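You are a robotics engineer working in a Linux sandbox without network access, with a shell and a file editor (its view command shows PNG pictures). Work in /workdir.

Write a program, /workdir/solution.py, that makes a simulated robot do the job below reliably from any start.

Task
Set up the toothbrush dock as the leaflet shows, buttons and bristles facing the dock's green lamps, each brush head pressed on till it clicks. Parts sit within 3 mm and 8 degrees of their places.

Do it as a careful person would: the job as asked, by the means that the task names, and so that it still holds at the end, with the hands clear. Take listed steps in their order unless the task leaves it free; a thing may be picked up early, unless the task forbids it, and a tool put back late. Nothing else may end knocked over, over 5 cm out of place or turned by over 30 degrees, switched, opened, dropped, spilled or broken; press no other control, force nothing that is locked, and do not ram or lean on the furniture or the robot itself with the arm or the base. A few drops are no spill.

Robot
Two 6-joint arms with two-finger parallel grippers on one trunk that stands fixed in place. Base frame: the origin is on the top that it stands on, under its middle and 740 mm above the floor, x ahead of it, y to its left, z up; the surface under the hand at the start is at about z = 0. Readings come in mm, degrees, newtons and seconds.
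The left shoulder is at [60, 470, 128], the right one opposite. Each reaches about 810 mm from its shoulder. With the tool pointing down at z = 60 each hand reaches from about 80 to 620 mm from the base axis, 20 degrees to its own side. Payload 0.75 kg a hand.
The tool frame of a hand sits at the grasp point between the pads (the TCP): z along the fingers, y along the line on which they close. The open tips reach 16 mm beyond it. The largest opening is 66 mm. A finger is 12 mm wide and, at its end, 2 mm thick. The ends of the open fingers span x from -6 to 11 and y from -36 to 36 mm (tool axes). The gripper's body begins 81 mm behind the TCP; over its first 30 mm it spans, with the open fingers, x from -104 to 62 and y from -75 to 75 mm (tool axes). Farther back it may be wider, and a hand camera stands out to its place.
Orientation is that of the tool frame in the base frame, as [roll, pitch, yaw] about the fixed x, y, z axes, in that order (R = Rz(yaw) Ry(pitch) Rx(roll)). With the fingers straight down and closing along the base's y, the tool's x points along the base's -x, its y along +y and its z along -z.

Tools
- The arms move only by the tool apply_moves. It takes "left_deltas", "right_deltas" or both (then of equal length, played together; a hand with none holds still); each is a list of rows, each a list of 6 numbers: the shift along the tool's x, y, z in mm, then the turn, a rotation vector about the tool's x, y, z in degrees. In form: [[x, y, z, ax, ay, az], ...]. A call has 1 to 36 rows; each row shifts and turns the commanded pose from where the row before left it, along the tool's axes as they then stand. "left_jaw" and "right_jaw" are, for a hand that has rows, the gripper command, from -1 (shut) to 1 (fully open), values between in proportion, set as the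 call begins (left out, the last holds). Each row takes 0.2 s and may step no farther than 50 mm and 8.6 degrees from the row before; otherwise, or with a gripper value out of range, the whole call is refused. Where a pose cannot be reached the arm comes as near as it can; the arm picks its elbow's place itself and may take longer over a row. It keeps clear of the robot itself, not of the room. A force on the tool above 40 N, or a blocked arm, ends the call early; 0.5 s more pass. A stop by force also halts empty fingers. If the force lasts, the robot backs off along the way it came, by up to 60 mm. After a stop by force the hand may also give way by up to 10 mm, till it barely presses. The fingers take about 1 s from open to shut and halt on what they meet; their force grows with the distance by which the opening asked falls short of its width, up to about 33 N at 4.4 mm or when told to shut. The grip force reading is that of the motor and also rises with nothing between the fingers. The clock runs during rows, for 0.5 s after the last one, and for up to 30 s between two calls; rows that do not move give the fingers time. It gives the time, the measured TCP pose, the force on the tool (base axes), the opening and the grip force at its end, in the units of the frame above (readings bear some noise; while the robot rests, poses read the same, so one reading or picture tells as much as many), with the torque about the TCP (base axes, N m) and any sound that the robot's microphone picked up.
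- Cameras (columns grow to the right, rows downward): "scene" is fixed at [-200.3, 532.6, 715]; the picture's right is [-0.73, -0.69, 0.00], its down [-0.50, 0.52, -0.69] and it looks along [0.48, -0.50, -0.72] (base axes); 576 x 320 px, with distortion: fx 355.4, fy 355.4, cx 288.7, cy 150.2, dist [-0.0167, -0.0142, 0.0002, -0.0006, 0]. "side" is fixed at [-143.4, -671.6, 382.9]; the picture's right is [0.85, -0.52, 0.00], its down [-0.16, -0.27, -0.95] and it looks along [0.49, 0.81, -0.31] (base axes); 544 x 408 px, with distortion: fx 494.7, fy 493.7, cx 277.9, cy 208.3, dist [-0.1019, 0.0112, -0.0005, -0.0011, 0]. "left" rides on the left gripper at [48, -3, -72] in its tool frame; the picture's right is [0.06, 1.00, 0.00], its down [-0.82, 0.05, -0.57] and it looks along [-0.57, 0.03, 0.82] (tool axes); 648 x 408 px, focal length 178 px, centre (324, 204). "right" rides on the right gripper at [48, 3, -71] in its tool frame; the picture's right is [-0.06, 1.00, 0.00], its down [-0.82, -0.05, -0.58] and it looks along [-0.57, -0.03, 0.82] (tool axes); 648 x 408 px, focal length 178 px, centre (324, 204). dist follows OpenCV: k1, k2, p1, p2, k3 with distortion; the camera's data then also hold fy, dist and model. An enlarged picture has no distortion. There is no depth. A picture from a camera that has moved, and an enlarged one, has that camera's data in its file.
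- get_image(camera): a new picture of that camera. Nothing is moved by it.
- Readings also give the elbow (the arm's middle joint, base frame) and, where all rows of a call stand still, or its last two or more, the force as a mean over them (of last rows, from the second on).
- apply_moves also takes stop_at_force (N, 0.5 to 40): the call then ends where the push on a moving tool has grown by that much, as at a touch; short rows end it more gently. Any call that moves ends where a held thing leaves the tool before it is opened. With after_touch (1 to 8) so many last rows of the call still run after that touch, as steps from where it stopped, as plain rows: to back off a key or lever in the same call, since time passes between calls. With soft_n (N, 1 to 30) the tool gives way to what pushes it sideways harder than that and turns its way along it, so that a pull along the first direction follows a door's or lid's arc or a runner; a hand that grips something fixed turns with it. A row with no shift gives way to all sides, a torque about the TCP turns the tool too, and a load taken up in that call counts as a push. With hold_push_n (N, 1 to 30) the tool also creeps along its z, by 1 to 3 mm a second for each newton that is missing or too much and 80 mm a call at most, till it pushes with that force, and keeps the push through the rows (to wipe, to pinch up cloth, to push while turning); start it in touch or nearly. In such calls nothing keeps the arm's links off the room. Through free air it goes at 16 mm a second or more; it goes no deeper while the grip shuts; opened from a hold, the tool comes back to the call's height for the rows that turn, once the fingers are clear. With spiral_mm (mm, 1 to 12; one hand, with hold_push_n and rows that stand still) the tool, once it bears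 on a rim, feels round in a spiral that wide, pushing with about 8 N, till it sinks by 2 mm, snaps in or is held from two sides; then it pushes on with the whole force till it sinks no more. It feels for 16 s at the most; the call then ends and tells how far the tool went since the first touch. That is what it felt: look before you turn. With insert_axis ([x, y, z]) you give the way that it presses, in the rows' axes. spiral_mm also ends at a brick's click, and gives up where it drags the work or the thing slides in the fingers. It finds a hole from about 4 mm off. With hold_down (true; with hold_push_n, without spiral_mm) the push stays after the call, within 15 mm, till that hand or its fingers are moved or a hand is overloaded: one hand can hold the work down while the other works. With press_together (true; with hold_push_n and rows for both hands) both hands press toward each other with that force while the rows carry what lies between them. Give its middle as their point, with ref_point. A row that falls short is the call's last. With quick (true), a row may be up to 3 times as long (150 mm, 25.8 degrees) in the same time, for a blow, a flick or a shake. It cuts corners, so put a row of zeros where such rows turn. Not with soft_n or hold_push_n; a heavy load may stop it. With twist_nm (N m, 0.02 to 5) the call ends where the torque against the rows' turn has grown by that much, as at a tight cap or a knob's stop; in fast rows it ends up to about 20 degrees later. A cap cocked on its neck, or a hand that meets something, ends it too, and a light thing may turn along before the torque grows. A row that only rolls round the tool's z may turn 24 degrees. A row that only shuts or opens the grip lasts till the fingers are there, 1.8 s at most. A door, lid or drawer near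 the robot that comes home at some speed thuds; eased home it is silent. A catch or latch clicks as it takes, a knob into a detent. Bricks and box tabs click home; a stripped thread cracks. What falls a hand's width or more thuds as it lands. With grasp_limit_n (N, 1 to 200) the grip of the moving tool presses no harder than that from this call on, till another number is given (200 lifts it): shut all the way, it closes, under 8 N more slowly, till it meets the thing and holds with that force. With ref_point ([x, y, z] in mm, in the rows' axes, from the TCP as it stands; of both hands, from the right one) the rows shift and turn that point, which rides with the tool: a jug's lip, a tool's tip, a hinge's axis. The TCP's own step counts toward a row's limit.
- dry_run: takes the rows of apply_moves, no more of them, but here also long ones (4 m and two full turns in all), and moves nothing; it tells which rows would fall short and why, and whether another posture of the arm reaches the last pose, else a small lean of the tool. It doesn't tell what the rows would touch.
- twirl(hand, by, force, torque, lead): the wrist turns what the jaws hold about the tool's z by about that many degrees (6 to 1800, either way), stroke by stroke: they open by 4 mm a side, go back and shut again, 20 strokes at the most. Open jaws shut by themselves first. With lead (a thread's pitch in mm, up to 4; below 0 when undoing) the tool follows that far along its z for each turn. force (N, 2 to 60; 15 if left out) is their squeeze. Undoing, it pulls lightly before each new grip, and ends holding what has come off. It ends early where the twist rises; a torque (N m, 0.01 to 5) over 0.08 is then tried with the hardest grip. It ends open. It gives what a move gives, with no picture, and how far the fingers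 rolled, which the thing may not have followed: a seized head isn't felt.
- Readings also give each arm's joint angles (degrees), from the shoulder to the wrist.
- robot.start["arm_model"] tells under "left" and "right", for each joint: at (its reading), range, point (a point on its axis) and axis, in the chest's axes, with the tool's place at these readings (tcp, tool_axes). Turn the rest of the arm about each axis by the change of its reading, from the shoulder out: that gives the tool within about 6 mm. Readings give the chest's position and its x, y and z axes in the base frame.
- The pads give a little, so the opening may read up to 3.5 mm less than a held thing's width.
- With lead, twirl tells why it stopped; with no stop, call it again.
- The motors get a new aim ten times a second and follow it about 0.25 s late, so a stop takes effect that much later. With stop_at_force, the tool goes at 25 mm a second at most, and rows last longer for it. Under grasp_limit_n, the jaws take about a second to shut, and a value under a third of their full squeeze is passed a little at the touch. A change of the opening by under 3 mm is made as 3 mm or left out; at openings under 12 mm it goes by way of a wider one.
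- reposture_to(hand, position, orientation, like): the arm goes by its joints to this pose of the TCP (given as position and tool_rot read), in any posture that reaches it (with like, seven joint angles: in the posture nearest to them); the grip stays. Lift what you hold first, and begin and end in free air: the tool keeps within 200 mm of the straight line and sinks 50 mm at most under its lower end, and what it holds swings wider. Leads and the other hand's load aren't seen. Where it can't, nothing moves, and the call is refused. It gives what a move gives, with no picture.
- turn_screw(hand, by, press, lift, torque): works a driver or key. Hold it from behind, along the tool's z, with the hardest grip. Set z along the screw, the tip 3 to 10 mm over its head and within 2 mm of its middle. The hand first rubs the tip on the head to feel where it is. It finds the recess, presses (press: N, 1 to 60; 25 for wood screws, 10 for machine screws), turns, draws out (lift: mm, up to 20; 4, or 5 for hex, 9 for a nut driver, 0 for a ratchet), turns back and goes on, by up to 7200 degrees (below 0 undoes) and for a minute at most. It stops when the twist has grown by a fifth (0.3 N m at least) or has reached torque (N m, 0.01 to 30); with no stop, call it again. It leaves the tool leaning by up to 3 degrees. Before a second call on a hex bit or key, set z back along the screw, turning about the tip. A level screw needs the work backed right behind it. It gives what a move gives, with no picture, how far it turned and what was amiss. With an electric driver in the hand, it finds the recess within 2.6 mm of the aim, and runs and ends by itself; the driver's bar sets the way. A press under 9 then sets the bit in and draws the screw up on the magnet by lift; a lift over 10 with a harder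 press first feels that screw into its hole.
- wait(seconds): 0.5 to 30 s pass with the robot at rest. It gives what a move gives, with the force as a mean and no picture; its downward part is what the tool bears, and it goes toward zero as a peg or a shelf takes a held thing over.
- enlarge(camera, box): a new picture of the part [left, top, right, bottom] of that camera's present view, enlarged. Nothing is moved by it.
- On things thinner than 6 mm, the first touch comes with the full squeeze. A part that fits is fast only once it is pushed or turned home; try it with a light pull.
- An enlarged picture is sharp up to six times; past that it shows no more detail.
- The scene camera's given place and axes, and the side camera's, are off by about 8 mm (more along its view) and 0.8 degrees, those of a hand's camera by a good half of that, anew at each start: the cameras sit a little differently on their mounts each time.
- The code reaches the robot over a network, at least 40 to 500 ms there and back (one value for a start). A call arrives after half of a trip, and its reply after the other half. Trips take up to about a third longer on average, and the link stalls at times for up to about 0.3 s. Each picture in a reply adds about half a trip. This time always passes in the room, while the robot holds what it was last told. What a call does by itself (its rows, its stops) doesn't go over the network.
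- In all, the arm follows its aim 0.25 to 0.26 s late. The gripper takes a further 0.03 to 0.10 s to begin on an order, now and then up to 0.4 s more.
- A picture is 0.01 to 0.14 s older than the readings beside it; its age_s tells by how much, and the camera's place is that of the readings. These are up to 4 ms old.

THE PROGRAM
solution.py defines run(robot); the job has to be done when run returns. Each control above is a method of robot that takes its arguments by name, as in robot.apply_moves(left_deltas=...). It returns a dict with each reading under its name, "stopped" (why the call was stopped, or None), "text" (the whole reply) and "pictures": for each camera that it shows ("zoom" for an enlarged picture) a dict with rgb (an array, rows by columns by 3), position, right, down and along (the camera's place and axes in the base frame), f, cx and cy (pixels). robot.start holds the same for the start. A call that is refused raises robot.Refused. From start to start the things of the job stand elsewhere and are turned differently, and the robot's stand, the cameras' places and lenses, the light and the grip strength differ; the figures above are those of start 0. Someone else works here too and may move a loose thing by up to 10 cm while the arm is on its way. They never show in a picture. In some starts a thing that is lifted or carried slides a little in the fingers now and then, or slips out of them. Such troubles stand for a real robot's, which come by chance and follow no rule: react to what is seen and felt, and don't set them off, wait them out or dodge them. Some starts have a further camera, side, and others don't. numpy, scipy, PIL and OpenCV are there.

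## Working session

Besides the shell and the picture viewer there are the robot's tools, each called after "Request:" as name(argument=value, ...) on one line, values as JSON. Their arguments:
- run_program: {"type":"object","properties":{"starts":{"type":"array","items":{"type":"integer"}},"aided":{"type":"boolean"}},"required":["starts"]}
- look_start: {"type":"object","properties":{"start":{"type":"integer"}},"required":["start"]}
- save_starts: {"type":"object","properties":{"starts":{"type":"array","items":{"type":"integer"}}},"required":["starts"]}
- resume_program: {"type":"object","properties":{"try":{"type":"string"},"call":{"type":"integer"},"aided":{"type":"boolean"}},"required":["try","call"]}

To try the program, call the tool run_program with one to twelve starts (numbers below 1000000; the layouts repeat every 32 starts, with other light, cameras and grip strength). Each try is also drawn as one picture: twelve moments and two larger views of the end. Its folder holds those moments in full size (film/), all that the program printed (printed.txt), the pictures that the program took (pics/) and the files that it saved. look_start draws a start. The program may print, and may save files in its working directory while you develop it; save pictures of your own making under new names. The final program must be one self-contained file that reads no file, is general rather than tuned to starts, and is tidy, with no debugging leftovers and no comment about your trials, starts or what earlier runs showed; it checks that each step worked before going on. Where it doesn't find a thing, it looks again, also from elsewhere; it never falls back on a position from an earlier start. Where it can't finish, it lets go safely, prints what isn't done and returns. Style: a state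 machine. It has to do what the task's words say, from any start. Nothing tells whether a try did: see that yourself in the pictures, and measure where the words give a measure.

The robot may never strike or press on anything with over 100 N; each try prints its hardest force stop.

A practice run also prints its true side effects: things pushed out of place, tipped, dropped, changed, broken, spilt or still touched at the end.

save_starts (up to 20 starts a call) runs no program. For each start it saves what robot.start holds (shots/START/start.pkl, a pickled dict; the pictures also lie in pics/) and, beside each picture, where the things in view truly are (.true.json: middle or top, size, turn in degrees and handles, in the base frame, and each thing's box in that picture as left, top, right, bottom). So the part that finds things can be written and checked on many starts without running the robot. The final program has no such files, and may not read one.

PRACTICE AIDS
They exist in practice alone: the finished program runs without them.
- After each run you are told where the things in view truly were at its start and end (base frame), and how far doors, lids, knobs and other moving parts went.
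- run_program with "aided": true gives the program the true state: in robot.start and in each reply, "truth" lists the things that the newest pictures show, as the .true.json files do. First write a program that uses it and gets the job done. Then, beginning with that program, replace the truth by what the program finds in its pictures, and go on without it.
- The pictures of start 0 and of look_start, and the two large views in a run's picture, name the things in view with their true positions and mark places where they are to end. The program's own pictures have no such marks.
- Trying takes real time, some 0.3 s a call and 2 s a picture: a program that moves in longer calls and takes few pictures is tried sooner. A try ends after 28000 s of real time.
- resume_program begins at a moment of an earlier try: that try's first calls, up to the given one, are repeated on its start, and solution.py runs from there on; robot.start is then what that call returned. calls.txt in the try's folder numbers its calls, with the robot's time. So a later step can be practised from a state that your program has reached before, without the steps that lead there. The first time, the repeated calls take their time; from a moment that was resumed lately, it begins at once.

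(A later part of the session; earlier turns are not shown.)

```bash
cd /workdir/dev; ls; wc -l m*.py; ls /workdir/runs | tail -5
```

```text
bak1
bak10
bak2
bak3
bak4
bak5
bak6
bak7
bak8
bak9
black.pkl
build.py
cmp.py
dbg.py
dev_trace.py
dg.sh
ds.py
e1.py
e2.py
e3.py
e4.py
e5.py
e6.py
e7.py
ed.py
final_v1.py
final_v2.py
fl.sh
head.txt
heads.pkl
layouts.py
lg.sh
m0_dev.py
m1_kin.py
m2_shape.py
m3_edge.py
m4_parts.py
m5_arm.py
m6_space.py
m7_eyes.py
m8_job.py
mo.py
mont.py
old_m1.py
old_m8.py
p1.py
p2.py
p3.py
p4.py
p5.py
probe2.py
probe_lib.py
rf.py
sm.sh
t1.py
t10.py
t11.py
t12.py
t13.py
t14.py
t15.py
t16.py
t17.py
t18.py
t19.py
t2.py
t20.py
t21.py
t22.py
t23.py
t24.py
t25.py
t26.py
t27.py
t28.py
t29.py
t3.py
t30.py
t31.py
t32.py
t33.py
t34.py
t35.py
t36.py
t4.py
t40.py
t41.py
t42.py
t43.py
t44.py
t45.py
t46.py
t47.py
t48.py
t49.py
t5.py
t50.py
t51.py
t52.py
t53.py
t54.py
t6.py
t60.py
t61.py
t62.py
t63.py
t64.py
t65.py
t66.py
t67.py
t68.py
t7.py
t70.py
t71.py
t72.py
t73.py
t8.py
t80.py
t81.py
t82.py
t83.py
t84.py
t85.py
t9.py
v1.py
vf.py
vv.py
x1.py
x10.py
x2.py
x3.py
x4.py
x4a.py
x5.py
x6.py
x7.py
x8.py
x9.py
     3 m0_dev.py
   187 m1_kin.py
   160 m2_shape.py
   173 m3_edge.py
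   214 m4_parts.py
   246 m5_arm.py
   339 m6_space.py
   429 m7_eyes.py
   777 m8_job.py
    10 mo.py
    15 mont.py
  2553 total
053_start206
053_start207
053_start208
053_start209
054_start208
```

```bash
cd /workdir/dev; cat m8_job.py
```

```text
from m7_eyes import *  # BUILD-DROP
from contextlib import suppress  # BUILD-TOP
from enum import Enum  # BUILD-TOP
from itertools import permutations  # BUILD-TOP
# ---------------------------------------------------------------- the job, as a state machine

State = Enum("State", "RAISE_HANDS SURVEY CHOOSE FIND_FRONT PICK CARRY SET_DOWN ALIGN INSERT PRESS TURN RELEASE CHECK "
                      "RECOVER PUT_ASIDE VERIFY LET_GO PARK DONE")

# places to look at the table from, for the left hand: x, y, z, heading, tilt; a list for each attempt
LOOKOUTS = (((290, 230, 320, 180, 0), (225, 270, 305, 180, 26), (330, 240, 320, 180, -14)),
            ((200, 160, 290, 150, 16), (330, 400, 320, 90, -15), (330, 140, 310, -150, -15)),
            ((180, 330, 310, -120, 10), (260, 110, 300, 100, 0), (350, 330, 320, 180, -12)))
PARKING = (250, 470, 300, 180, 0)
ENTRY = {"tray": POST_TOP - DOCK_TOP, "handle": POST_TOP - DOCK_TOP - TRAY_FLOOR, "ring": COLLAR_TOP - SHOULDER_TOP, "head": SHAFT_TOP - COLLAR_TOP}
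AIM_WITHIN = {"tray": 0.6, "handle": 0.8, "ring": 0.9, "head": 0.6}
CARRY_RISE, CLEAR_HEIGHT = 60.0, 310.0
SEATED_WITHIN = {"tray": (5.0, 2.5), "handle": (6.0, 4.0), "ring": (5.0, 8.0), "head": (8.0, 8.0)}   # height and lean; a part that is caught stands well above
SHAFT_GRIP = 21.0   # height over its seat from which a head may grip the shaft
HOME_WITHIN = 2.5   # height under which a head is past its catch
FIRM_FORCE, MOST_FORCE = 21.0, 32.0
AWKWARD = 10.0   # cost of a grasp at a seat beyond which another order of the steps is sought
HANDLE_TOP = box_corners((36, 36, 70), (0, 0, 140))
MOST_FAILURES, MOST_MISHAPS, MOST_SEARCHES = 8, 40, 3


class Lost(Exception):
    """A thing isn't where it was last seen."""


class Step:
    """A part and its seat on the thing beneath it."""

    def __init__(self, part, base, offset, needs):
        self.part, self.base, self.offset, self.needs = part, base, pose(offset), needs
        self.focus = HANDLE_TOP if base.kind == "handle" else None
        self.seated = self.done = self.clicked = self.pressed_firmly = self.front_sought = False
        self.twist = 0.0   # by which a seated handle and its head are turned off the lamps
        self.failures, self.barred = 0, []

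    @property
    def seat(self):
        return self.base.T @ self.offset

    @property
    def ready(self):
        return self.base.T is not None and all(need.done for need in self.needs)

    @property
    def on_base(self):
        off = (inv(self.seat) @ self.part.T)[:3, 3] if self.base.T is not None else np.full(3, np.inf)
        return np.linalg.norm(off[:2]) < 8 and -14 < off[2] < ENTRY[self.part.kind] + 4

    def judge(self):
        """Decides from the poses of part and base, as one camera has just seen them, whether the step is done."""
        part, base, off = self.part, self.base, inv(self.seat) @ self.part.T
        height, lean = SEATED_WITHIN[part.kind]
        pressed = part.kind != "head" or self.clicked or self.pressed_firmly and off[2, 3] < HOME_WITHIN
        self.done = self.seated = self.on_base and off[2, 3] < height and lean_of(off) < lean and pressed
        part.rests_on = base if self.on_base else None
        part.level = base.level + self.offset[2, 3] if self.seated and base.level is not None else None
        base.riders.pop(part, None)
        if self.seated:
            part.put(self.seat @ upright(0, 0, 0, yaw_of(off)))
        if self.seated and base.kind == "handle":
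            base.riders[part] = inv(base.T) @ part.T
        if self.seated and part.kind == "handle":
            turns = [yaw_of(off @ offset) for piece, offset in part.pieces if piece.kind != "ring"]
            self.twist = (min(turns) + max(turns)) / 2
            self.done = part.faced and (np.abs(turns).max() < min(3.5 + self.failures, 7.0) or abs(self.twist) < 2)
        if self.on_base and part.kind == "handle":   # the tray can't leave from under a handle
            for tray in self.needs:
                tray.part.put(tray.seat)
                tray.part.rests_on, tray.done, tray.seated = base, True, True
        trace("judge", self.part.name, six(off), self.done, self.twist)  # DEV


class Job:
    def __init__(self, robot):
        self.robot = robot
        self.arms = [Arm(robot, side) for side in ("left", "right")]
        self.dock, self.leaflet, tray = make_dock(), make_leaflet(), make_tray()
        block, board = make_holders()
        layers = [[Step(tray, self.dock, (0, POST_Y, DOCK_TOP), [])], [], [], []]
        for number, k in enumerate((1, 0, 2)):
            handle, ring, head = make_handle(BRUSHES[k][0]), make_ring(BRUSHES[k][1]), make_head(number + 1)
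            handle.holder, head.holder = block, board
            layers[1].append(Step(handle, self.dock, ((k - 1) * POST_PITCH, POST_Y, DOCK_TOP + TRAY_FLOOR), layers[0]))
            layers[2].append(Step(ring, handle, (0, 0, SHOULDER_TOP), layers[1][-1:]))
            layers[3].append(Step(head, handle, (0, 0, COLLAR_TOP), layers[2][-1:]))
        self.steps = sum(layers, [])
        self.things = [make_pole(), self.dock, self.leaflet, board, block] + [step.part for step in self.steps]
        self.eyes = Eyes(robot, self.arms, self.things)
        self.step, self.plan, self.goal_turn = None, None, EYE
        self.errands = []   # steps whose parts are first to be put aside
        self.searching, self.parked, self.leaflet_guess = True, set(), None
        self.mishaps = self.reviews = self.carries = 0

    def run(self, state=State.RAISE_HANDS):
        while state is not State.DONE:
            trace_state(self, state)  # DEV
            try:
                state = getattr(self, state.name.lower())()
            except Lost as lost:
                trace("LOST", lost.args[0].name)  # DEV
                self.forget(lost.args[0])
                state = self.after_mishap(state)
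            except Exception as trouble:
                trace_trouble(trouble)  # DEV
                state = self.after_mishap(state)
        left = [step.part.name for step in self.steps if not step.done]
        print("Not in place: " + ", ".join(left) if left else "The dock is set up.")

    def after_mishap(self, state):
        self.mishaps += 1
        if self.step:
            self.step.failures += 1
        if state in (State.LET_GO, State.PARK):
            return State.PARK if state is State.LET_GO else State.DONE
        return State.RECOVER if self.mishaps < MOST_MISHAPS else State.LET_GO

    # ------------------------------------------------------------ moving about

    def other(self, arm):
        return self.arms[1 - self.arms.index(arm)]

    def placed(self, but=None):
        """The things with their poses; one that is lost still counts as being where it was."""
        poses = [(thing, thing.was if thing.T is None else thing.T) for thing in self.things if thing is not but and not thing.rides]
        poses += [(self.leaflet, self.leaflet_guess)] if self.leaflet.T is None else []
        return [(thing, T) for thing, T in poses if T is not None]

    def space(self, arm):
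        """The arm's room; while things are being sought, it keeps above all that they might fill."""
        placed, floor = self.placed(but=arm.load), 0.0
        if self.searching and not arm.load:
            floor = max([thing.top + 25 for thing in self.things if thing.T is None and thing is not self.leaflet], default=0.0)
            if self.leaflet.T is None:
                placed += [(self.leaflet, upright(520, y, 0, -90)) for y in (-200, 200)]
        return Space(arm, self.other(arm), placed, floor)

    def lookout(self, arm, place):
        x, y, z, heading, tilt = place
        side = np.sign(SHOULDER[arm.side][1])
        return arm.joints_for(pose((x, side * y, z), tool_down(side * heading, tilt)))

    def go(self, arm, q, opening=None):
        """Travels to these joint angles, with the other arm parked."""
        if joint_room(q) < -0.4:
            raise Interrupted("the place is out of reach")
        self.make_room(arm)
        self.travel(arm, q, opening)

    def make_room(self, arm):
        other = self.other(arm)
        if other not in self.parked:
            self.travel(other, self.lookout(other, PARKING))
            self.parked.add(other)

    def travel(self, arm, q, opening=None):
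        route = self.space(arm).route(arm.goal, q, max(arm.opening, opening or 0), load_balls(arm))
        if route is None:
            raise Interrupted("there is no free way")
        self.parked.discard(arm)
        arm.travel(route, 24.0 if arm.load else 36.0, opening=opening)

    @staticmethod
    def rise(arm, height, pace=15.0, **options):
        """Goes straight up or down, as far as the arm reaches."""
        path = arm.joints_for(shifted(arm.tool_at(arm.goal), np.outer(np.linspace(0, height, 2 + int(abs(height) / pace))[1:], UP)))
        path[:, 0] = np.clip(path[:, 0], Q_LOW[0], Q_HIGH[0])
        path = path[np.cumprod(joint_room(path) > min(joint_room(arm.goal), 0) - 0.3) > 0]
        if abs(height) > 1 and len(path):
            arm.travel(path, 1.1 * pace, **options)

    # ------------------------------------------------------------ finding things

    def sought(self, patience):
        """The things that aren't found, but for those that so many searches have missed."""
        return [thing for thing in self.things if thing.T is None and thing.misses < patience]

    def cargo(self, thing):
        """All that stands on a thing."""
        return [piece for other in self.things if other.rests_on is thing for piece in [other] + self.cargo(other)]

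    def forget(self, thing):
        """Marks a thing as not found, with all that it stood on or under, since they may have moved together."""
        while thing.rests_on:
            thing = thing.rests_on
        lost = [piece for piece in [thing] + self.cargo(thing) if piece.T is not None]
        for piece in lost:
            piece.was, piece.T = piece.T, None
            piece.mark = piece.last_view = piece.level = None
            piece.sighted = False
            if not any(rider.kind == "head" for rider in piece.riders):
                piece.riders = {}
        for step in self.steps:
            if step.part in lost and not step.part.rides:
                step.done = step.seated = step.front_sought = False

    def note_drop(self, arm):
        """Marks the part that left the fingers as not found; over its seat, it may have fallen into place."""
        part, arm.load, landing = arm.load, None, None
        if self.step.on_base:
            height = np.clip((part.T - self.step.seat)[2, 3], 0, SHAFT_GRIP * (part.kind == "head"))
            landing = self.step.seat @ self.goal_turn @ pose(height * UP)
        pieces = [part] + self.cargo(part)
        self.forget(part)
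        for piece in pieces:
            piece.fell_at, piece.was = piece.was[:3, 3], None
        part.was = landing

    def look_around(self, attempt):
        views = []
        for arm in self.arms:
            for place in LOOKOUTS[attempt] if not arm.load else ():
                q = self.lookout(arm, place)
                if joint_room(q) > 0 and self.space(arm).gaps(q[None], FULL_OPENING).min() > 8:
                    self.go(arm, q, FULL_OPENING)
                    views.append(self.eyes.picture(arm))
        return views

    def evidence(self, thing, views):
        for pic in views:
            pic.camera = pic.arm.camera_at(pic.q)
        cargo = self.cargo(thing) + [other for other in self.things if other.holder is thing and other.T is None]
        return Evidence(views, thing, [other for other in self.eyes.known(but=thing) if other is not thing.holder], cargo)

    def visit(self, arm, thing, T, facing=None, unlike=()):
        """Takes the arm's camera to where it sees a thing well; False if there is no such place."""
        self.make_room(arm)
        for q in self.eyes.viewpoints(self.space(arm), thing, T, facing, unlike)[:4]:
            with suppress(Interrupted):
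                self.travel(arm, q, FULL_OPENING)
                return True
        return False

    def arms_near(self, T):
        """The arms with empty hands, the nearer first."""
        return sorted((arm for arm in self.arms if not arm.load), key=lambda arm: np.linalg.norm(T[:3, 3] - SHOULDER[arm.side]))

    def inspect(self, thing, T, arms):
        """Looks closely at where a thing is guessed to be; if its outline fits, it is found, and the arm is returned."""
        propped = thing.fell_at is not None and thing.rests_on is None and (lean_of(T) > 1 or T[2, 3] > 1)
        cov = loose_spread(T, 9, 4) if thing.kind == "leaflet" else loose_spread(T, 4, 4, *((4, 4) if propped or lies(T) else (0.5, 0.4)))
        postures = {arm: [] for arm in arms}
        for arm in 2 * arms[:1] + 2 * arms[1:]:
            if sum(map(len, postures.values())) < (3 if thing.rests_on else 2) and self.visit(arm, thing, T, unlike=postures[arm]):
                postures[arm].append(arm.q)
                fit, pic = self.eyes.identify(arm, thing, T, cov)
                if fit:
                    thing.put(fit.T)
                    thing.last_view = arm, pic.q
                    if thing.kind in ("dock", "holder"):
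                        thing.mark, thing.level = self.eyes.calibration.add(arm, pic.q, fit), 0.0
                        self.update_marks()
                    return arm
        return None

    def update_marks(self):
        for thing in self.things:
            if thing.mark is not None:
                thing.T = self.eyes.calibration.marks[thing.mark]

    def calibrate(self, arm):
        """Views the dock from new postures till the arm's errors are known; False if the dock is no longer there."""
        postures, misses = [seen[1] for seen in self.eyes.calibration.sightings if seen[0] is arm], 0
        while misses < 3 and sum(seen[0] is arm for seen in self.eyes.calibration.sightings) < 4:
            fit = None
            if self.visit(arm, self.dock, self.dock.T, unlike=postures):
                postures.append(arm.q)
                fit, pic = self.eyes.identify(arm, self.dock, self.dock.T, loose_spread(self.dock.T, 0.5, 0.2), self.dock.mark)
            if fit and abs(wrap(yaw_of(fit.T) - yaw_of(self.dock.T))) < 25:
                self.eyes.calibration.add(arm, pic.q, fit, self.dock.mark)
                self.update_marks()
            else:
                misses += 1
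        return misses < 3

    def guess_leaflet(self, views):
        """Notes where the leaflet roughly stands, a little too near rather than too far, to keep clear of it till it is found."""
        for _, T in guesses(self.evidence(self.leaflet, views))[:1]:
            self.leaflet_guess = shifted(T, (-15, 0, 0))

    def find_dock_first(self, views):
        """Finds the dock before the arms are calibrated, when each picture has to stand by itself."""
        found = [(score, T, pic.arm) for pic in views for score, T in guesses(self.evidence(self.dock, [pic]))]
< truncated lines 288-476 >
...n(2, 0 if handle.faced else turn) @ -handle.T[:3, 1]):
                self.remeasure(arm, handle, loose_spread(handle.T, 2.5, 3, 0.5, 0.6))
                if handle.faced and step.on_base:
                    self.judge(step, arm)
        return State.CHOOSE

    def see_part(self, cov, most_turn):
        """Measures the part that is to be picked, and tells by how much it is spun; the grasp follows only a slight spin."""
        part, before = self.step.part, self.step.part.T
        self.remeasure(self.plan.arm, part, cov)
        turn = yaw_of(inv(before) @ part.T)
        if lies(part.T) or abs(turn) > most_turn and part.kind != "tray":
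            self.plan.tool = upright(0, 0, 0, -turn) @ self.plan.tool
        return abs(turn)

    def approach(self):
        """Brings the open fingers down round the part, with a last look while they are still clear of it."""
        part, plan, arm = self.step.part, self.plan, self.plan.arm
        height, clear = RISE_OVER[part.kind], carry(part.T, part.shape.corners)[:, 2].max() + 20 - carry(part.T @ plan.tool, PAD)[2]
        for lower in (clear, 10) if clear < height - 25 else (10,):
            turn = self.see_part(loose_spread(part.T, 2.5, 3, 0.5, 0.6), 20)
            cost = hand_cost(Space(arm, None, self.placed()), (part.T @ plan.tool)[None], np.array([plan.opening]), 20.0)[0]
            if not np.isfinite(cost) or turn > 20 and not lies(part.T):
                raise Interrupted("the grasp no longer fits")
            arm.slide(*shifted(part.T @ plan.tool, np.outer((height - 8, lower), UP)))
            height = lower + 4
        arm.correct(0.6)

    def surround(self):
        """Sets the open fingers right on the part, as the camera now shows it."""
        part, plan, arm = self.step.part, self.plan, self.plan.arm
        for _ in range(3):
            arm.settle(part.T @ plan.tool, 0.9)
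            self.see_part(loose_spread(part.T, 1.0, 1.5, 0.5, 0.4), 6)
            off = six(inv(part.T @ plan.tool) @ arm.tool)
            trace("grasp off", off)  # DEV
            miss = np.abs(off[:3] / (1.5, 1.0, 2.0)).max()
            if miss < 1:
                break
        if miss > 2.2:
            raise Interrupted("the fingers do not get round the part")

    def grip(self):
        part, plan, arm = self.step.part, self.plan, self.plan.arm
        arm.set_opening(0.0)
        trace("grip", arm.opening, plan.width)  # DEV
        if not max(plan.width - 5, 0.3) < arm.opening < plan.width + 2.5:
            raise Interrupted("the fingers did not close on the part")
        if part.kind == "tray":   # the closing fingers turn it square with them
            skew = wrap(4 * np.degrees(np.arctan2(plan.tool[1, 1], plan.tool[0, 1]))) / 4
            part.put(turned_about(part.T, carry(arm.tool, PAD), spin(2, skew)))
        in_hand = inv(arm.tool) @ part.T
        in_hand[1, 3] -= carry(in_hand, carry(plan.tool, PAD))[1]
        arm.load, arm.in_hand, arm.held_width = part, in_hand, arm.opening
        part.rests_on = part.mark = part.level = None
        self.goal_turn, self.carries = EYE, 0

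    def pick(self):
        step, part, plan, arm = self.step, self.step.part, self.plan, self.plan.arm
        step.barred.append((arm, plan.tool))
        self.go(arm, arm.joints_for(shifted(part.T @ plan.tool, RISE_OVER[part.kind] * UP)), plan.opening)
        self.approach()
        self.surround()
        if step.on_base and not self.errands and (part.kind == "head" or step.seated and part.faced and abs(step.twist) < 25):
            return State.TURN
        self.grip()
        step.done = step.seated = step.clicked = step.pressed_firmly = False
        self.rise(arm, CARRY_RISE, 10.0)
        self.see_load(arm)
        step.barred.pop()
        part.holder = None
        if not part.faced and plan.spot is None and step.failures < MOST_FAILURES // 2:
            step.failures += 2
            return State.PUT_ASIDE
        return State.CARRY

    def goal(self):
        """Where the part in the hand is to go."""
        return (self.step.seat if self.plan.spot is None else self.plan.spot) @ self.goal_turn

    def upward(self):
        return self.step.seat[:3, 2] if self.plan.spot is None else UP

    def aim(self, height):
        """The tool's pose with the part so high over its goal."""
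        return shifted(self.goal(), height * self.upward()) @ inv(self.plan.arm.in_hand)

    def height(self):
        """How high the part is over its goal."""
        return (self.step.part.T - self.goal())[:3, 3] @ self.upward()

    def stuck_on(self):
        """Whether the part in the hand is a head so far down its shaft that it would lift the handle."""
        step = self.step
        return step.part.kind == "head" and self.plan.spot is None and step.base.T is not None and self.height() < SHAFT_GRIP

    def carry(self):
        arm, part = self.plan.arm, self.step.part
        self.goal_turn, turns = EYE, likenesses_of(part)
        self.carries += 1
        tools = self.goal() @ turns @ inv(arm.in_hand)
        space = Space(arm, None, self.placed(but=part) + [(part, self.goal())])
        cost = hand_cost(space, tools, np.full(len(tools), self.plan.opening), CARRY_RISE)
        cost += np.linalg.norm((arm.joints_for(tools) - arm.goal) * JOINT_COST, axis=1) / 150
        if not np.isfinite(cost).any():
            self.carries += 3
            raise Interrupted("the part can't be placed as it is held")
        self.goal_turn = turns[cost.argmin()]
        self.go(arm, arm.joints_for(self.aim(CARRY_RISE)))
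        return State.ALIGN if self.plan.spot is None else State.SET_DOWN

    def put_aside(self):
        """Finds a spot on the table for a part that can't go to its seat as it is held."""
        self.step.barred.append((self.plan.arm, self.plan.tool))
        self.plan.spot = self.planner().spot_for(self.plan.arm, self.plan.opening)
        return State.LET_GO if self.plan.spot is None else State.CARRY

    def set_down(self):
        arm = self.plan.arm
        if not self.eyes.measure_load(arm) and self.lower(*range(54, 17, -4)):   # a part that doesn't show may hang lower
            return State.RELEASE
        arm.slide(self.aim(16.0))
        arm.correct(0.6)
        arm.settle(self.aim(6.0), 1.0)
        if not self.lower(1.0, -1.0, -3.0, -5.0, -7.0, -9.0):
            raise Interrupted("the part did not meet the table")
        return State.RELEASE

    def lower(self, *heights):
        """Lowers the part through these heights over its goal till something bears it, and tells whether something does."""
        arm = self.plan.arm
        for height in heights:
            arm.slide(self.aim(height), pace=4.0)
            trace("lower", height, self.height(), arm.force)  # DEV
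            if arm.force[2] > TOUCH or height <= -3 and self.height() > height + 2:
                return True
        return False

    def see_base(self, arm, least):
        """Measures the base, if at least so many points of its outline are in sight."""
        base, focus = self.step.base, self.step.focus
        if self.eyes.shows(arm, arm.q, base, focus) >= least:
            self.remeasure(arm, base, loose_spread(base.T, 1.0, 0.7, 0.5, 0.4), focus)

    def peek(self, arm):
        """Moves aside, and tips the hand, as far as it takes for the camera to see the base past the part in the hand."""
        space, hover, views = self.space(arm), self.aim(CARRY_RISE), []
        asides = np.vstack([[0, 0, 0], around(25, [0], 8), around(50, [0], 8)]) @ self.goal()[:3, :3].T
        for tip, spread in ((0, 1), (14, 1), (0, 2), (28, 1)):
            postures = arm.joints_for(shifted(hover @ step_of((0, 0, 0, 0, tip, 0)), spread * asides + tip * UP))
            for q, aside in zip(postures, spread * np.linalg.norm(asides, axis=1)):
                if joint_room(q) > 0.5 and space.gaps(q[None], arm.opening, load_balls(arm)).min() > 10:
                    shown = self.eyes.shows(arm, q, self.step.base, self.step.focus)
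                    views.append((min(shown, 120) - 0.6 * aside - tip - 100 * (shown < 45), aside + tip, q))
            if any(worth > 10 for worth, _, _ in views):
                break
        worth, way, q = max(views, key=lambda view: view[0], default=(0, 0, None))
        trace("peek", worth, way)  # DEV
        if way:
            self.travel(arm, q)
        return way > 0

    def align(self):
        arm, step = self.plan.arm, self.step
        height, within = ENTRY[step.part.kind] + 4.0, AIM_WITHIN[step.part.kind]
        aside = self.peek(arm)
        if self.see_load(arm) and self.carries < 3:
            return State.CARRY
        self.see_base(arm, 35)
        if aside:
            self.travel(arm, arm.joints_for(self.aim(CARRY_RISE)))
        arm.slide(self.aim(CARRY_RISE), self.aim(height + 10))
        arm.correct(0.6)
        for attempt in range(4):
            arm.settle(self.aim(height), within, arm.in_hand[:3, 3])
            if self.see_load(arm) and self.carries < 3:
                return State.CARRY
            self.see_base(arm, 90)
            off = six(inv(self.goal() @ pose(height * UP)) @ step.part.T)
            trace("align", attempt, off)  # DEV
            if np.linalg.norm(off[:2]) < within + 0.15 * attempt and abs(off[2]) < 3 and np.abs(off[3:]).max() < 1 + 0.3 * attempt:
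                break
        return State.INSERT

    def insert(self):
        kind = self.step.part.kind
        self.lower(ENTRY[kind] - 3.5, ENTRY[kind] - 6.5)
        if self.height() > ENTRY[kind] - 2.7:
            raise Interrupted("the part does not go on")
        if kind == "head":
            return State.PRESS
        self.lower(0.5, -2.5)
        if self.height() > SEATED_WITHIN[kind][0]:
            raise Interrupted("the part does not go down")
        return State.RELEASE

    def press(self):
        """Pushes the head down its shaft, with no more force than keeps it going, till it clicks."""
        arm, seat, force = self.plan.arm, self.goal(), 0.0
        arm.heard_click = home = False
        while not home and force < MOST_FORCE and carry(inv(seat) @ arm.tool, PAD)[2] > 6.5:
            before, home = self.height(), arm.heard_click   # one more stroke follows the click
            arm.push(self.aim(before - 2.5), -force * seat[:3, 2], seat[:3, 3])
            trace("press", force, six(inv(self.goal()) @ arm.load.T), arm.force, arm.heard_click, carry(inv(seat) @ arm.tool, PAD)[2], arm.opening)  # DEV
            arm.correct(0.5, arm.joints_for(self.aim(self.height())))
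            if self.height() > before - 1.5 and not arm.heard_click:
                force += 2.5
                if force > 5 and self.eyes.measure_load(arm):   # it may slide or spin in the fingers
                    home = force > FIRM_FORCE and self.height() < HOME_WITHIN
        self.step.pressed_firmly |= force > FIRM_FORCE
        return State.RELEASE

    def turn(self):
        """Twists a handle on its post, or a loose head on its shaft, till it faces the lamps."""
        step, part, arm = self.step, self.step.part, self.plan.arm
        self.plan.spot = None
        self.eyes.measure(arm, step.base, loose_spread(step.base.T, 1.0, 0.7), step.focus)
        if part.kind == "head":
            step.judge()
            if step.done:
                return State.RECOVER
        self.grip()
        twist = yaw_of(inv(step.seat) @ part.T) if part.kind == "head" else step.twist
        arm.slide(turned_about(arm.tool_at(arm.goal), part.T[:3, 3], spin(2, -twist)), pace=5.0)
        return State.PRESS if part.kind == "head" else State.RELEASE

    def release(self):
        arm, step = self.plan.arm, self.step
        arm.relax()
        step.clicked |= arm.heard_click and self.stuck_on()
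        height = 0.0 if step.clicked else max(self.height(), 0.0)
        step.part.put(shifted(self.goal(), height * self.upward()) @ upright(0, 0, 0, yaw_of(inv(self.goal()) @ step.part.T)))
        step.part.rests_on = step.base if self.plan.spot is None else None
        step.part.level = None if step.part.rests_on or lies(step.part.T) else 0.0
        step.part.last_view, step.part.fell_at = (arm, arm.q), step.part.T[:3, 3]
        step.part.sighted = step.front_sought = False
        arm.load, arm.heard_click, self.errands = None, False, self.errands[1:]
        arm.set_opening(self.plan.opening)
        self.rise(arm, RISE_OVER[step.part.kind], 12.0)
        return State.CHECK

    def check(self):
        arm, step = self.plan.arm, self.step
        try:
            self.remeasure(arm, step.part, loose_spread(step.part.T, 1.5, 3.0, 1.5, 1.2))
            if self.plan.spot is None:
                self.judge(step, arm)
        except Lost:
            if self.plan.spot is not None:
                raise
            self.review(step)
        if step.seated and step.base is self.dock and not step.part.sighted:
            step.front_sought = True
            self.review(step)
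        step.failures += 0 if step.done else 1 if self.plan.spot is None else 0.5
        return State.CHOOSE

    def recover(self):
        """Gets the hands clear after a mishap, and goes on from what is left."""
        for arm in self.arms:
            if arm in self.parked:
                continue
            if arm.dropped:
                self.note_drop(arm)
            if arm.load and self.stuck_on() and self.step.on_base:
                return State.RELEASE
            if not arm.load and self.plan and arm is self.plan.arm and arm.opening < self.plan.opening - 3:
                arm.set_opening(self.plan.opening)
            self.rise(arm, np.clip(CLEAR_HEIGHT - arm.tool[2, 3], 0, CARRY_RISE if arm.load else 90.0), 12.0)
        return State.SURVEY if self.sought(1) else self.going_on()

    def verify(self):
        """Looks the finished dock over, and opens again any step that no longer holds."""
        self.reviews += 1
        done = [step for step in self.steps if step.done]
        if not done or self.reviews > 3:
            return State.PARK
        for step in (step for step in done if step.part.kind == "handle"):
            self.review(step)
            if not step.done:   # a second look before it is touched again
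                self.review(step)
        return State.PARK if all(step.done for step in done) else State.CHOOSE

    def let_go(self):
        """Lowers a part that can't be put anywhere else till it touches, and opens the fingers."""
        for arm in self.arms:
            if arm.load:
                with suppress(Interrupted):
                    self.rise(arm, -arm.load.T[2, 3], 8.0, stop_at_force=8)
                self.note_drop(arm)
                arm.set_opening(self.plan.opening)
                self.rise(arm, 90.0)
        return State.SURVEY if self.mishaps < MOST_MISHAPS else State.PARK

    def park(self):
        for arm in self.arms:
            self.make_room(arm)
        return State.DONE


def run(robot):
    Job(robot).run()
```

```bash
cd /workdir/dev; sed -n 286,480p m8_job.py
```

```text
        """Finds the dock before the arms are calibrated, when each picture has to stand by itself."""
        found = [(score, T, pic.arm) for pic in views for score, T in guesses(self.evidence(self.dock, [pic]))]
        for _, T, arm in sorted(found, key=lambda guess: -guess[0])[:5]:
            if self.inspect(self.dock, T, [arm]):
                if not (self.calibrate(arm) and self.calibrate(self.other(arm))):
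                    self.forget(self.dock)
                return

    def is_free(self, thing, T):
        """Whether a thing can be here without cutting into another."""
        others = [(other, other.T) for other in self.eyes.known(but=thing) if other is not thing.holder and other.holder is not thing]
        return Space(self.arms[0], None, others).room_for(carry(T, thing.inner)[None], 0.0)[0] > 1

    def candidates(self, thing, views):
        """Poses at which to look for a thing: where it stood, on what carried it; in its holder; wherever its colour shows."""
        support, holder = thing.rests_on, thing.holder
        if thing.was is not None:
            yield support.T @ inv(support.was) @ thing.was if support and support.T is not None else thing.was
        thing.rests_on, thing.faced, evidence = None, thing.kind != "handle", self.evidence(thing, views)
        if holder and holder.T is not None:
            slots = holder.T @ upright(0, 0, 0, 180.0 * (holder.T[0, 1] < 0)) @ np.array(holder.slots)
            yield from (T for T in slots[np.argsort(-evidence.scores(slots).sum(0))] if self.is_free(thing, T))
        last = thing.fell_at if thing.was is None else thing.was[:3, 3]
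        for area in [TABLE_AREA] if last is None else [last[:2, None] + (-135, 135), TABLE_AREA]:
            trace("guesses", thing.name, [(round(score, 2), six(T).round()) for score, T in guesses(evidence, area)])  # DEV
            yield from (T for _, T in guesses(evidence, area) if self.is_free(thing, T))
        thing.rests_on = support

    def find(self, thing, views):
        for T in self.candidates(thing, views):
            arm = self.inspect(thing, T, self.arms_near(T))
            if arm:
                holder = thing.holder
                in_holder = holder and holder.T is not None and np.linalg.norm((holder.T @ np.array(holder.slots) - thing.T)[:, :3, 3], axis=1).min() < 7
                thing.rests_on, level = (holder, holder.slots[0][2, 3]) if in_holder else (None, 0.0)
                thing.level = level if abs(thing.T[2, 3] - level) < 3.5 and lean_of(thing.T) < 3 else None
                for step in self.steps:
                    if step.part is thing and step.on_base:
                        self.judge(step, arm)
                return

    def remeasure(self, arm, thing, cov, focus=None):
        """Checks that a thing is where it was, and takes its place as this camera now sees it."""
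        if not (self.eyes.measure(arm, thing, cov, focus) or self.eyes.measure(arm, thing, cov + loose_spread(thing.T, 6, 6))):
            raise Lost(thing)

    def see_load(self, arm):
        """Measures how the part sits in the fingers, and tells whether it has slid much."""
        before = arm.in_hand
        if not self.eyes.measure_load(arm):
            raise Interrupted("the part doesn't show in the fingers")
        return np.abs(six(inv(before) @ arm.in_hand)).max() > 4

    def judge(self, step, arm):
        """Judges a step whose part this arm has just measured, and tells whether its base showed as well."""
        shows = self.eyes.measure(arm, step.base, loose_spread(step.base.T, 1.0, 0.7), step.focus)
        step.judge()
        return shows

    def review(self, step):
        """Judges a step anew from a good view of its part, and of the head that the part may carry."""
        part, postures, seen = step.part, [], False
        part.sighted = False
        for arm in 2 * self.arms_near(part.T):
            if self.visit(arm, part, part.T, -part.T[:3, 1] if part.kind == "handle" else None, postures):
                postures.append(arm.q)
                if self.eyes.measure(arm, part, loose_spread(part.T, 1.5, 2.5)):
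                    for other in self.steps:
                        head = other.part
                        if head.kind == "head" and head in part.riders and self.eyes.measure(arm, head, loose_spread(head.T, 1.0, 3.0)):
                            other.judge()
                    seen |= self.judge(step, arm) or part.kind != "tray"
                    if seen and (part.kind != "handle" or part.sighted):
                        break
        if postures and not seen:
            raise Lost(part)

    # ------------------------------------------------------------ states

    def raise_hands(self):
        for arm in self.arms:
            self.rise(arm, max(CLEAR_HEIGHT - arm.tool[2, 3], 0), 25.0)
        for arm in self.arms:
            arm.travel([self.lookout(arm, PARKING)], 36.0)
            self.parked.add(arm)
        for arm in self.arms:
            for place in LOOKOUTS[0]:
                self.go(arm, self.lookout(arm, place), FULL_OPENING)
                self.eyes.picture(arm)
                pics = []
                for opening in (FULL_OPENING, 24.0):
                    arm.set_opening(opening)
                    pics.append(self.eyes.picture(arm, carry(arm.tool, box_corners((14, opening + 24, 26), (3, 0, 4))), 12.0))
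                if self.eyes.find_fingers(arm, pics):
                    break
        return State.SURVEY

    def survey(self):
        self.searching = True
        for attempt in range(len(LOOKOUTS)):
            views = self.look_around(attempt)
            trace_views(self, views)  # DEV
            if self.leaflet.T is None:
                self.guess_leaflet(views)
            if len(self.eyes.calibration.sightings) < 8:
                self.find_dock_first(views)
                if self.dock.T is None:
                    continue
            for thing in sorted(self.sought(MOST_SEARCHES), key=lambda thing: thing.kind == "tray" and thing.rests_on is self.dock):
                if thing.T is None and (thing.rests_on in (None, thing.holder) or thing.rests_on.T is not None):
                    self.find(thing, views)
            if not self.sought(MOST_SEARCHES):
                break
        for thing in self.things:
            thing.misses = thing.misses + 1 if thing.T is None else 0
        self.searching = False
        trace_survey(self)  # DEV
        return self.going_on()

    def going_on(self):
        """The state from which to go on after an interruption."""
        if not any(arm.load for arm in self.arms):
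            return State.CHOOSE
        if self.step.failures >= MOST_FAILURES + 3:
            return State.LET_GO
        return State.CARRY if self.step.ready and self.carries < 3 and self.step.failures < MOST_FAILURES else State.PUT_ASIDE

    def planner(self):
        part = self.step.part
        return Planner(self.arms, self.placed(but=part), part, self.step.seat if self.step.ready else None)

    def choose(self):
        """Takes the next step that is open and can be done, and plans the part's next move."""
        for self.step in self.errands[:1]:
            if self.step.part.T is not None and self.step.failures < MOST_FAILURES + 2:
                self.plan = self.planner().best(self.step.barred, aside=True)
                if self.plan:
                    trace_plan(self)  # DEV
                    return State.PICK
        self.errands = []
        steps = [step for step in self.steps if not step.done and step.failures < MOST_FAILURES and step.part.T is not None and step.ready]
        sought = self.sought(MOST_SEARCHES)
        if not steps or next(step for step in self.steps if step in steps or step.part in sought).part.kind != steps[0].part.kind:
            self.step = self.plan = None
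            return State.SURVEY if sought else State.VERIFY
        self.step = step = self.first_of([step for step in steps if step.part.kind == steps[0].part.kind])
        if step.part.kind == "handle" and not (step.part.sighted or step.front_sought or lies(step.part.T)):
            return State.FIND_FRONT
        self.plan = self.planner().best(step.barred)
        if self.plan:
            trace_plan(self)  # DEV
            return State.PICK
        step.failures += 3
        self.errands = self.errands_to_free(step)
        if not self.errands:
            raise Lost(step.part)
        return State.CHOOSE

    def first_of(self, steps):
        """The first of these steps, unless it takes another order to keep the earlier parts from shutting in a later seat."""
        def seat_cost(step, before):
            placed = dict(self.placed(but=step.part)) | {other.part: other.seat for other in before}
            planner = Planner(self.arms, list(placed.items()), step.part, step.seat)
            return min(planner.seat_costs(arm, grasps_of(step.part, EYE)).min() for arm in self.arms)

        if len(steps) == 1 or steps[0].part.kind == "ring":
            return steps[0]
        return min(permutations(steps), key=lambda order: max(AWKWARD, *(seat_cost(step, order[:k]) for k, step in enumerate(order))))[0]

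    def errands_to_free(self, step):
        """For a part that is hemmed in: the steps of the fewest seated handles or loose heads in its way, and its own; each part goes aside."""
        tall = [other for other in self.steps if other is not step and other.part.T is not None and other.part.kind == ("handle" if other.done else "head")]
        tall.sort(key=lambda other: np.linalg.norm(other.part.T[:2, 3] - carry(step.part.T, step.part.middle)[:2]))
        for count in range(1, min(len(tall), 3) + 1):
            gone = [other.part for other in tall[:count]]
            rest = [(thing, T) for thing, T in self.placed(but=step.part) if thing not in gone]
            if Planner(self.arms, rest, step.part, None).best(aside=True):
                return tall[:count] + [step]
        return []

    def find_front(self):
        """Looks at a handle from one side after the other till its panel shows."""
        step, handle = self.step, self.step.part
        step.front_sought = True
        (near, far), from_front = self.arms_near(handle.T), set()
        for arm, turn in ((near, 0), (near, 110), (near, -110), (far, 40), (far, 180), (near, 180)):
            if handle.sighted or handle.faced and arm in from_front:
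                continue
            if handle.faced:
                from_front.add(arm)
            if self.visit(arm, handle, handle.T, spin(2, 0 if handle.faced else turn) @ -handle.T[:3, 1]):
                self.remeasure(arm, handle, loose_spread(handle.T, 2.5, 3, 0.5, 0.6))
                if handle.faced and step.on_base:
                    self.judge(step, arm)
        return State.CHOOSE
```

```bash
cd /workdir/dev; mkdir -p bak11; cp m*.py bak11/; python3 build.py 053_start208@747; cat x4a.py x4.py; cat build.py
```

```text
2605 lines
DROPS = {"drip tray": 0.9, "green ring": 0.3, "yellow ring": 0.7, "orange ring": 0.9, "brush head 1": 0.1, "brush head 3": 0.8}
_DROPS = dict(DROPS)
_carry0 = Job.carry
def _drop_carry(self):
    name = self.step.part.name
    if name in _DROPS and self.plan.spot is None:
        share = _DROPS.pop(name); arm = self.plan.arm
        turns = likenesses_of(self.step.part); tools = self.step.seat @ turns @ inv(arm.in_hand)
        self.goal_turn = turns[(reach_cost(arm, tools, 60.) + np.linalg.norm((arm.joints_for(tools) - arm.goal) * JOINT_COST, axis=1) / 150).argmin()]
        self.make_room(arm)
        route = self.space(arm).route(arm.goal, arm.joints_for(self.aim(CARRY_RISE)), arm.opening, load_balls(arm))
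        pts = np.vstack([np.linspace(a, b, 10)[1:] for a, b in zip([arm.goal] + route, route)])
        arm.travel(list(pts[:max(1, int(share * len(pts)))]), 24.0)
        trace('FORCED DROP', name, arm.load.T[:3, 3])
        arm.send([arm.command] * 3, 66.0); arm.send([arm.command] * 7, 0.0)
    return _carry0(self)
Job.carry = _drop_carry
import sys,re
final='final' in sys.argv; extra=[a for a in sys.argv[1:] if a.endswith('.py')]
mods=['m1_kin','m2_shape','m3_edge','m4_parts','m5_arm','m6_space','m7_eyes','m8_job']
top,body=[],[]
for m in mods:
    for l in open(f'/workdir/dev/{m}.py').read().rstrip().split('\n')+['','']:
        if l.endswith('# BUILD-DROP') or (final and l.endswith('# DEV')): continue
        if l.endswith('# BUILD-TOP'): top.append(l.replace('  # BUILD-TOP','')); continue
        body.append(l)
top=sorted(set(top),key=lambda l:('scipy' in l,'enum' not in l and 'contextlib' not in l and 'itertools' not in l,l))
head=open('/workdir/dev/head.txt').read()
src=head+'\n'.join(top)+'\n\n'+'\n'.join(body).rstrip()+'\n'
if not final:
    src=src.replace('    Job(robot).run()','    Job(_Spy(robot)).run()')+'\n'+open('/workdir/dev/dev_trace.py').read()
    for a in sys.argv[1:]:
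        if '@' in a:
            import glob
            r,n=a.split('@'); src+=f"\ndef run(robot): _resume(robot, '{glob.glob('/workdir/runs/'+r+'*')[0]}/st/{n}.pkl')\n"
    for e in extra: src+='\n'+open('/workdir/dev/'+e).read()
else: src=src.replace(' as trouble:',':')
compile(src,'solution.py','exec'); open('/workdir/solution.py','w').write(src); print(len(src.splitlines()),'lines')
```

Request:
resume_program(try="053_start208", call=747, aided=true)

```text
start 208: the program ran to its end; ended at 1484 s after 89 calls; force stops 0; side effects: none; picture: runs/055_start208/film.png
truly, at the start (base frame, mm): toothbrush dock middle [505.0, 56.0, 21.0], turned 90.0 degrees; drip tray middle [190.0, -148.0, 8.0], turned -19.0 degrees; pink toothbrush handle middle [329.0, 103.0, 93.0], turned -104.0 degrees; yellow name ring middle [304.0, -311.0, 5.0], turned 120.0 degrees; black toothbrush handle middle [391.0, 218.0, 93.0], turned -140.0 degrees; green name ring middle [337.0, -51.0, 5.0], turned 133.0 degrees; teal toothbrush handle middle [360.0, 160.0, 93.0], turned -110.0 degrees; orange name ring middle [206.0, -405.0, 5.0], turned 128.0 degrees; brush head middle [480.0, -181.0, 50.0], turned -70.0 degrees; brush head middle [499.0, -233.0, 50.0], turned -70.0 degrees; brush head middle [517.0, -285.0, 50.0], turned -70.0 degrees; handle block middle [360.0, 160.0, 12.0], turned -118.0 degrees
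truly, at the end (base frame, mm): toothbrush dock middle [505.0, 56.0, 21.0], turned 90.0 degrees; drip tray middle [499.0, 56.0, 32.0], turned -90.0 degrees; pink toothbrush handle middle [500.0, -4.0, 116.0], turned 89.0 degrees; yellow name ring middle [499.0, -4.0, 173.0], turned -12.0 degrees; black toothbrush handle middle [499.0, 56.0, 116.0], turned 90.0 degrees; green name ring middle [499.0, 56.0, 173.0], turned -155.0 degrees; teal toothbrush handle middle [499.0, 116.0, 116.0], turned 90.0 degrees; orange name ring middle [499.0, 116.0, 173.0], turned -33.0 degrees; brush head middle [501.0, 56.0, 215.0], turned 90.0 degrees; brush head middle [501.0, -4.0, 215.0], turned 89.0 degrees; brush head middle [501.0, 116.0, 215.0], turned 90.0 degrees; handle block middle [359.0, 161.0, 12.0], turned -118.0 degrees
The dock is set up.
```

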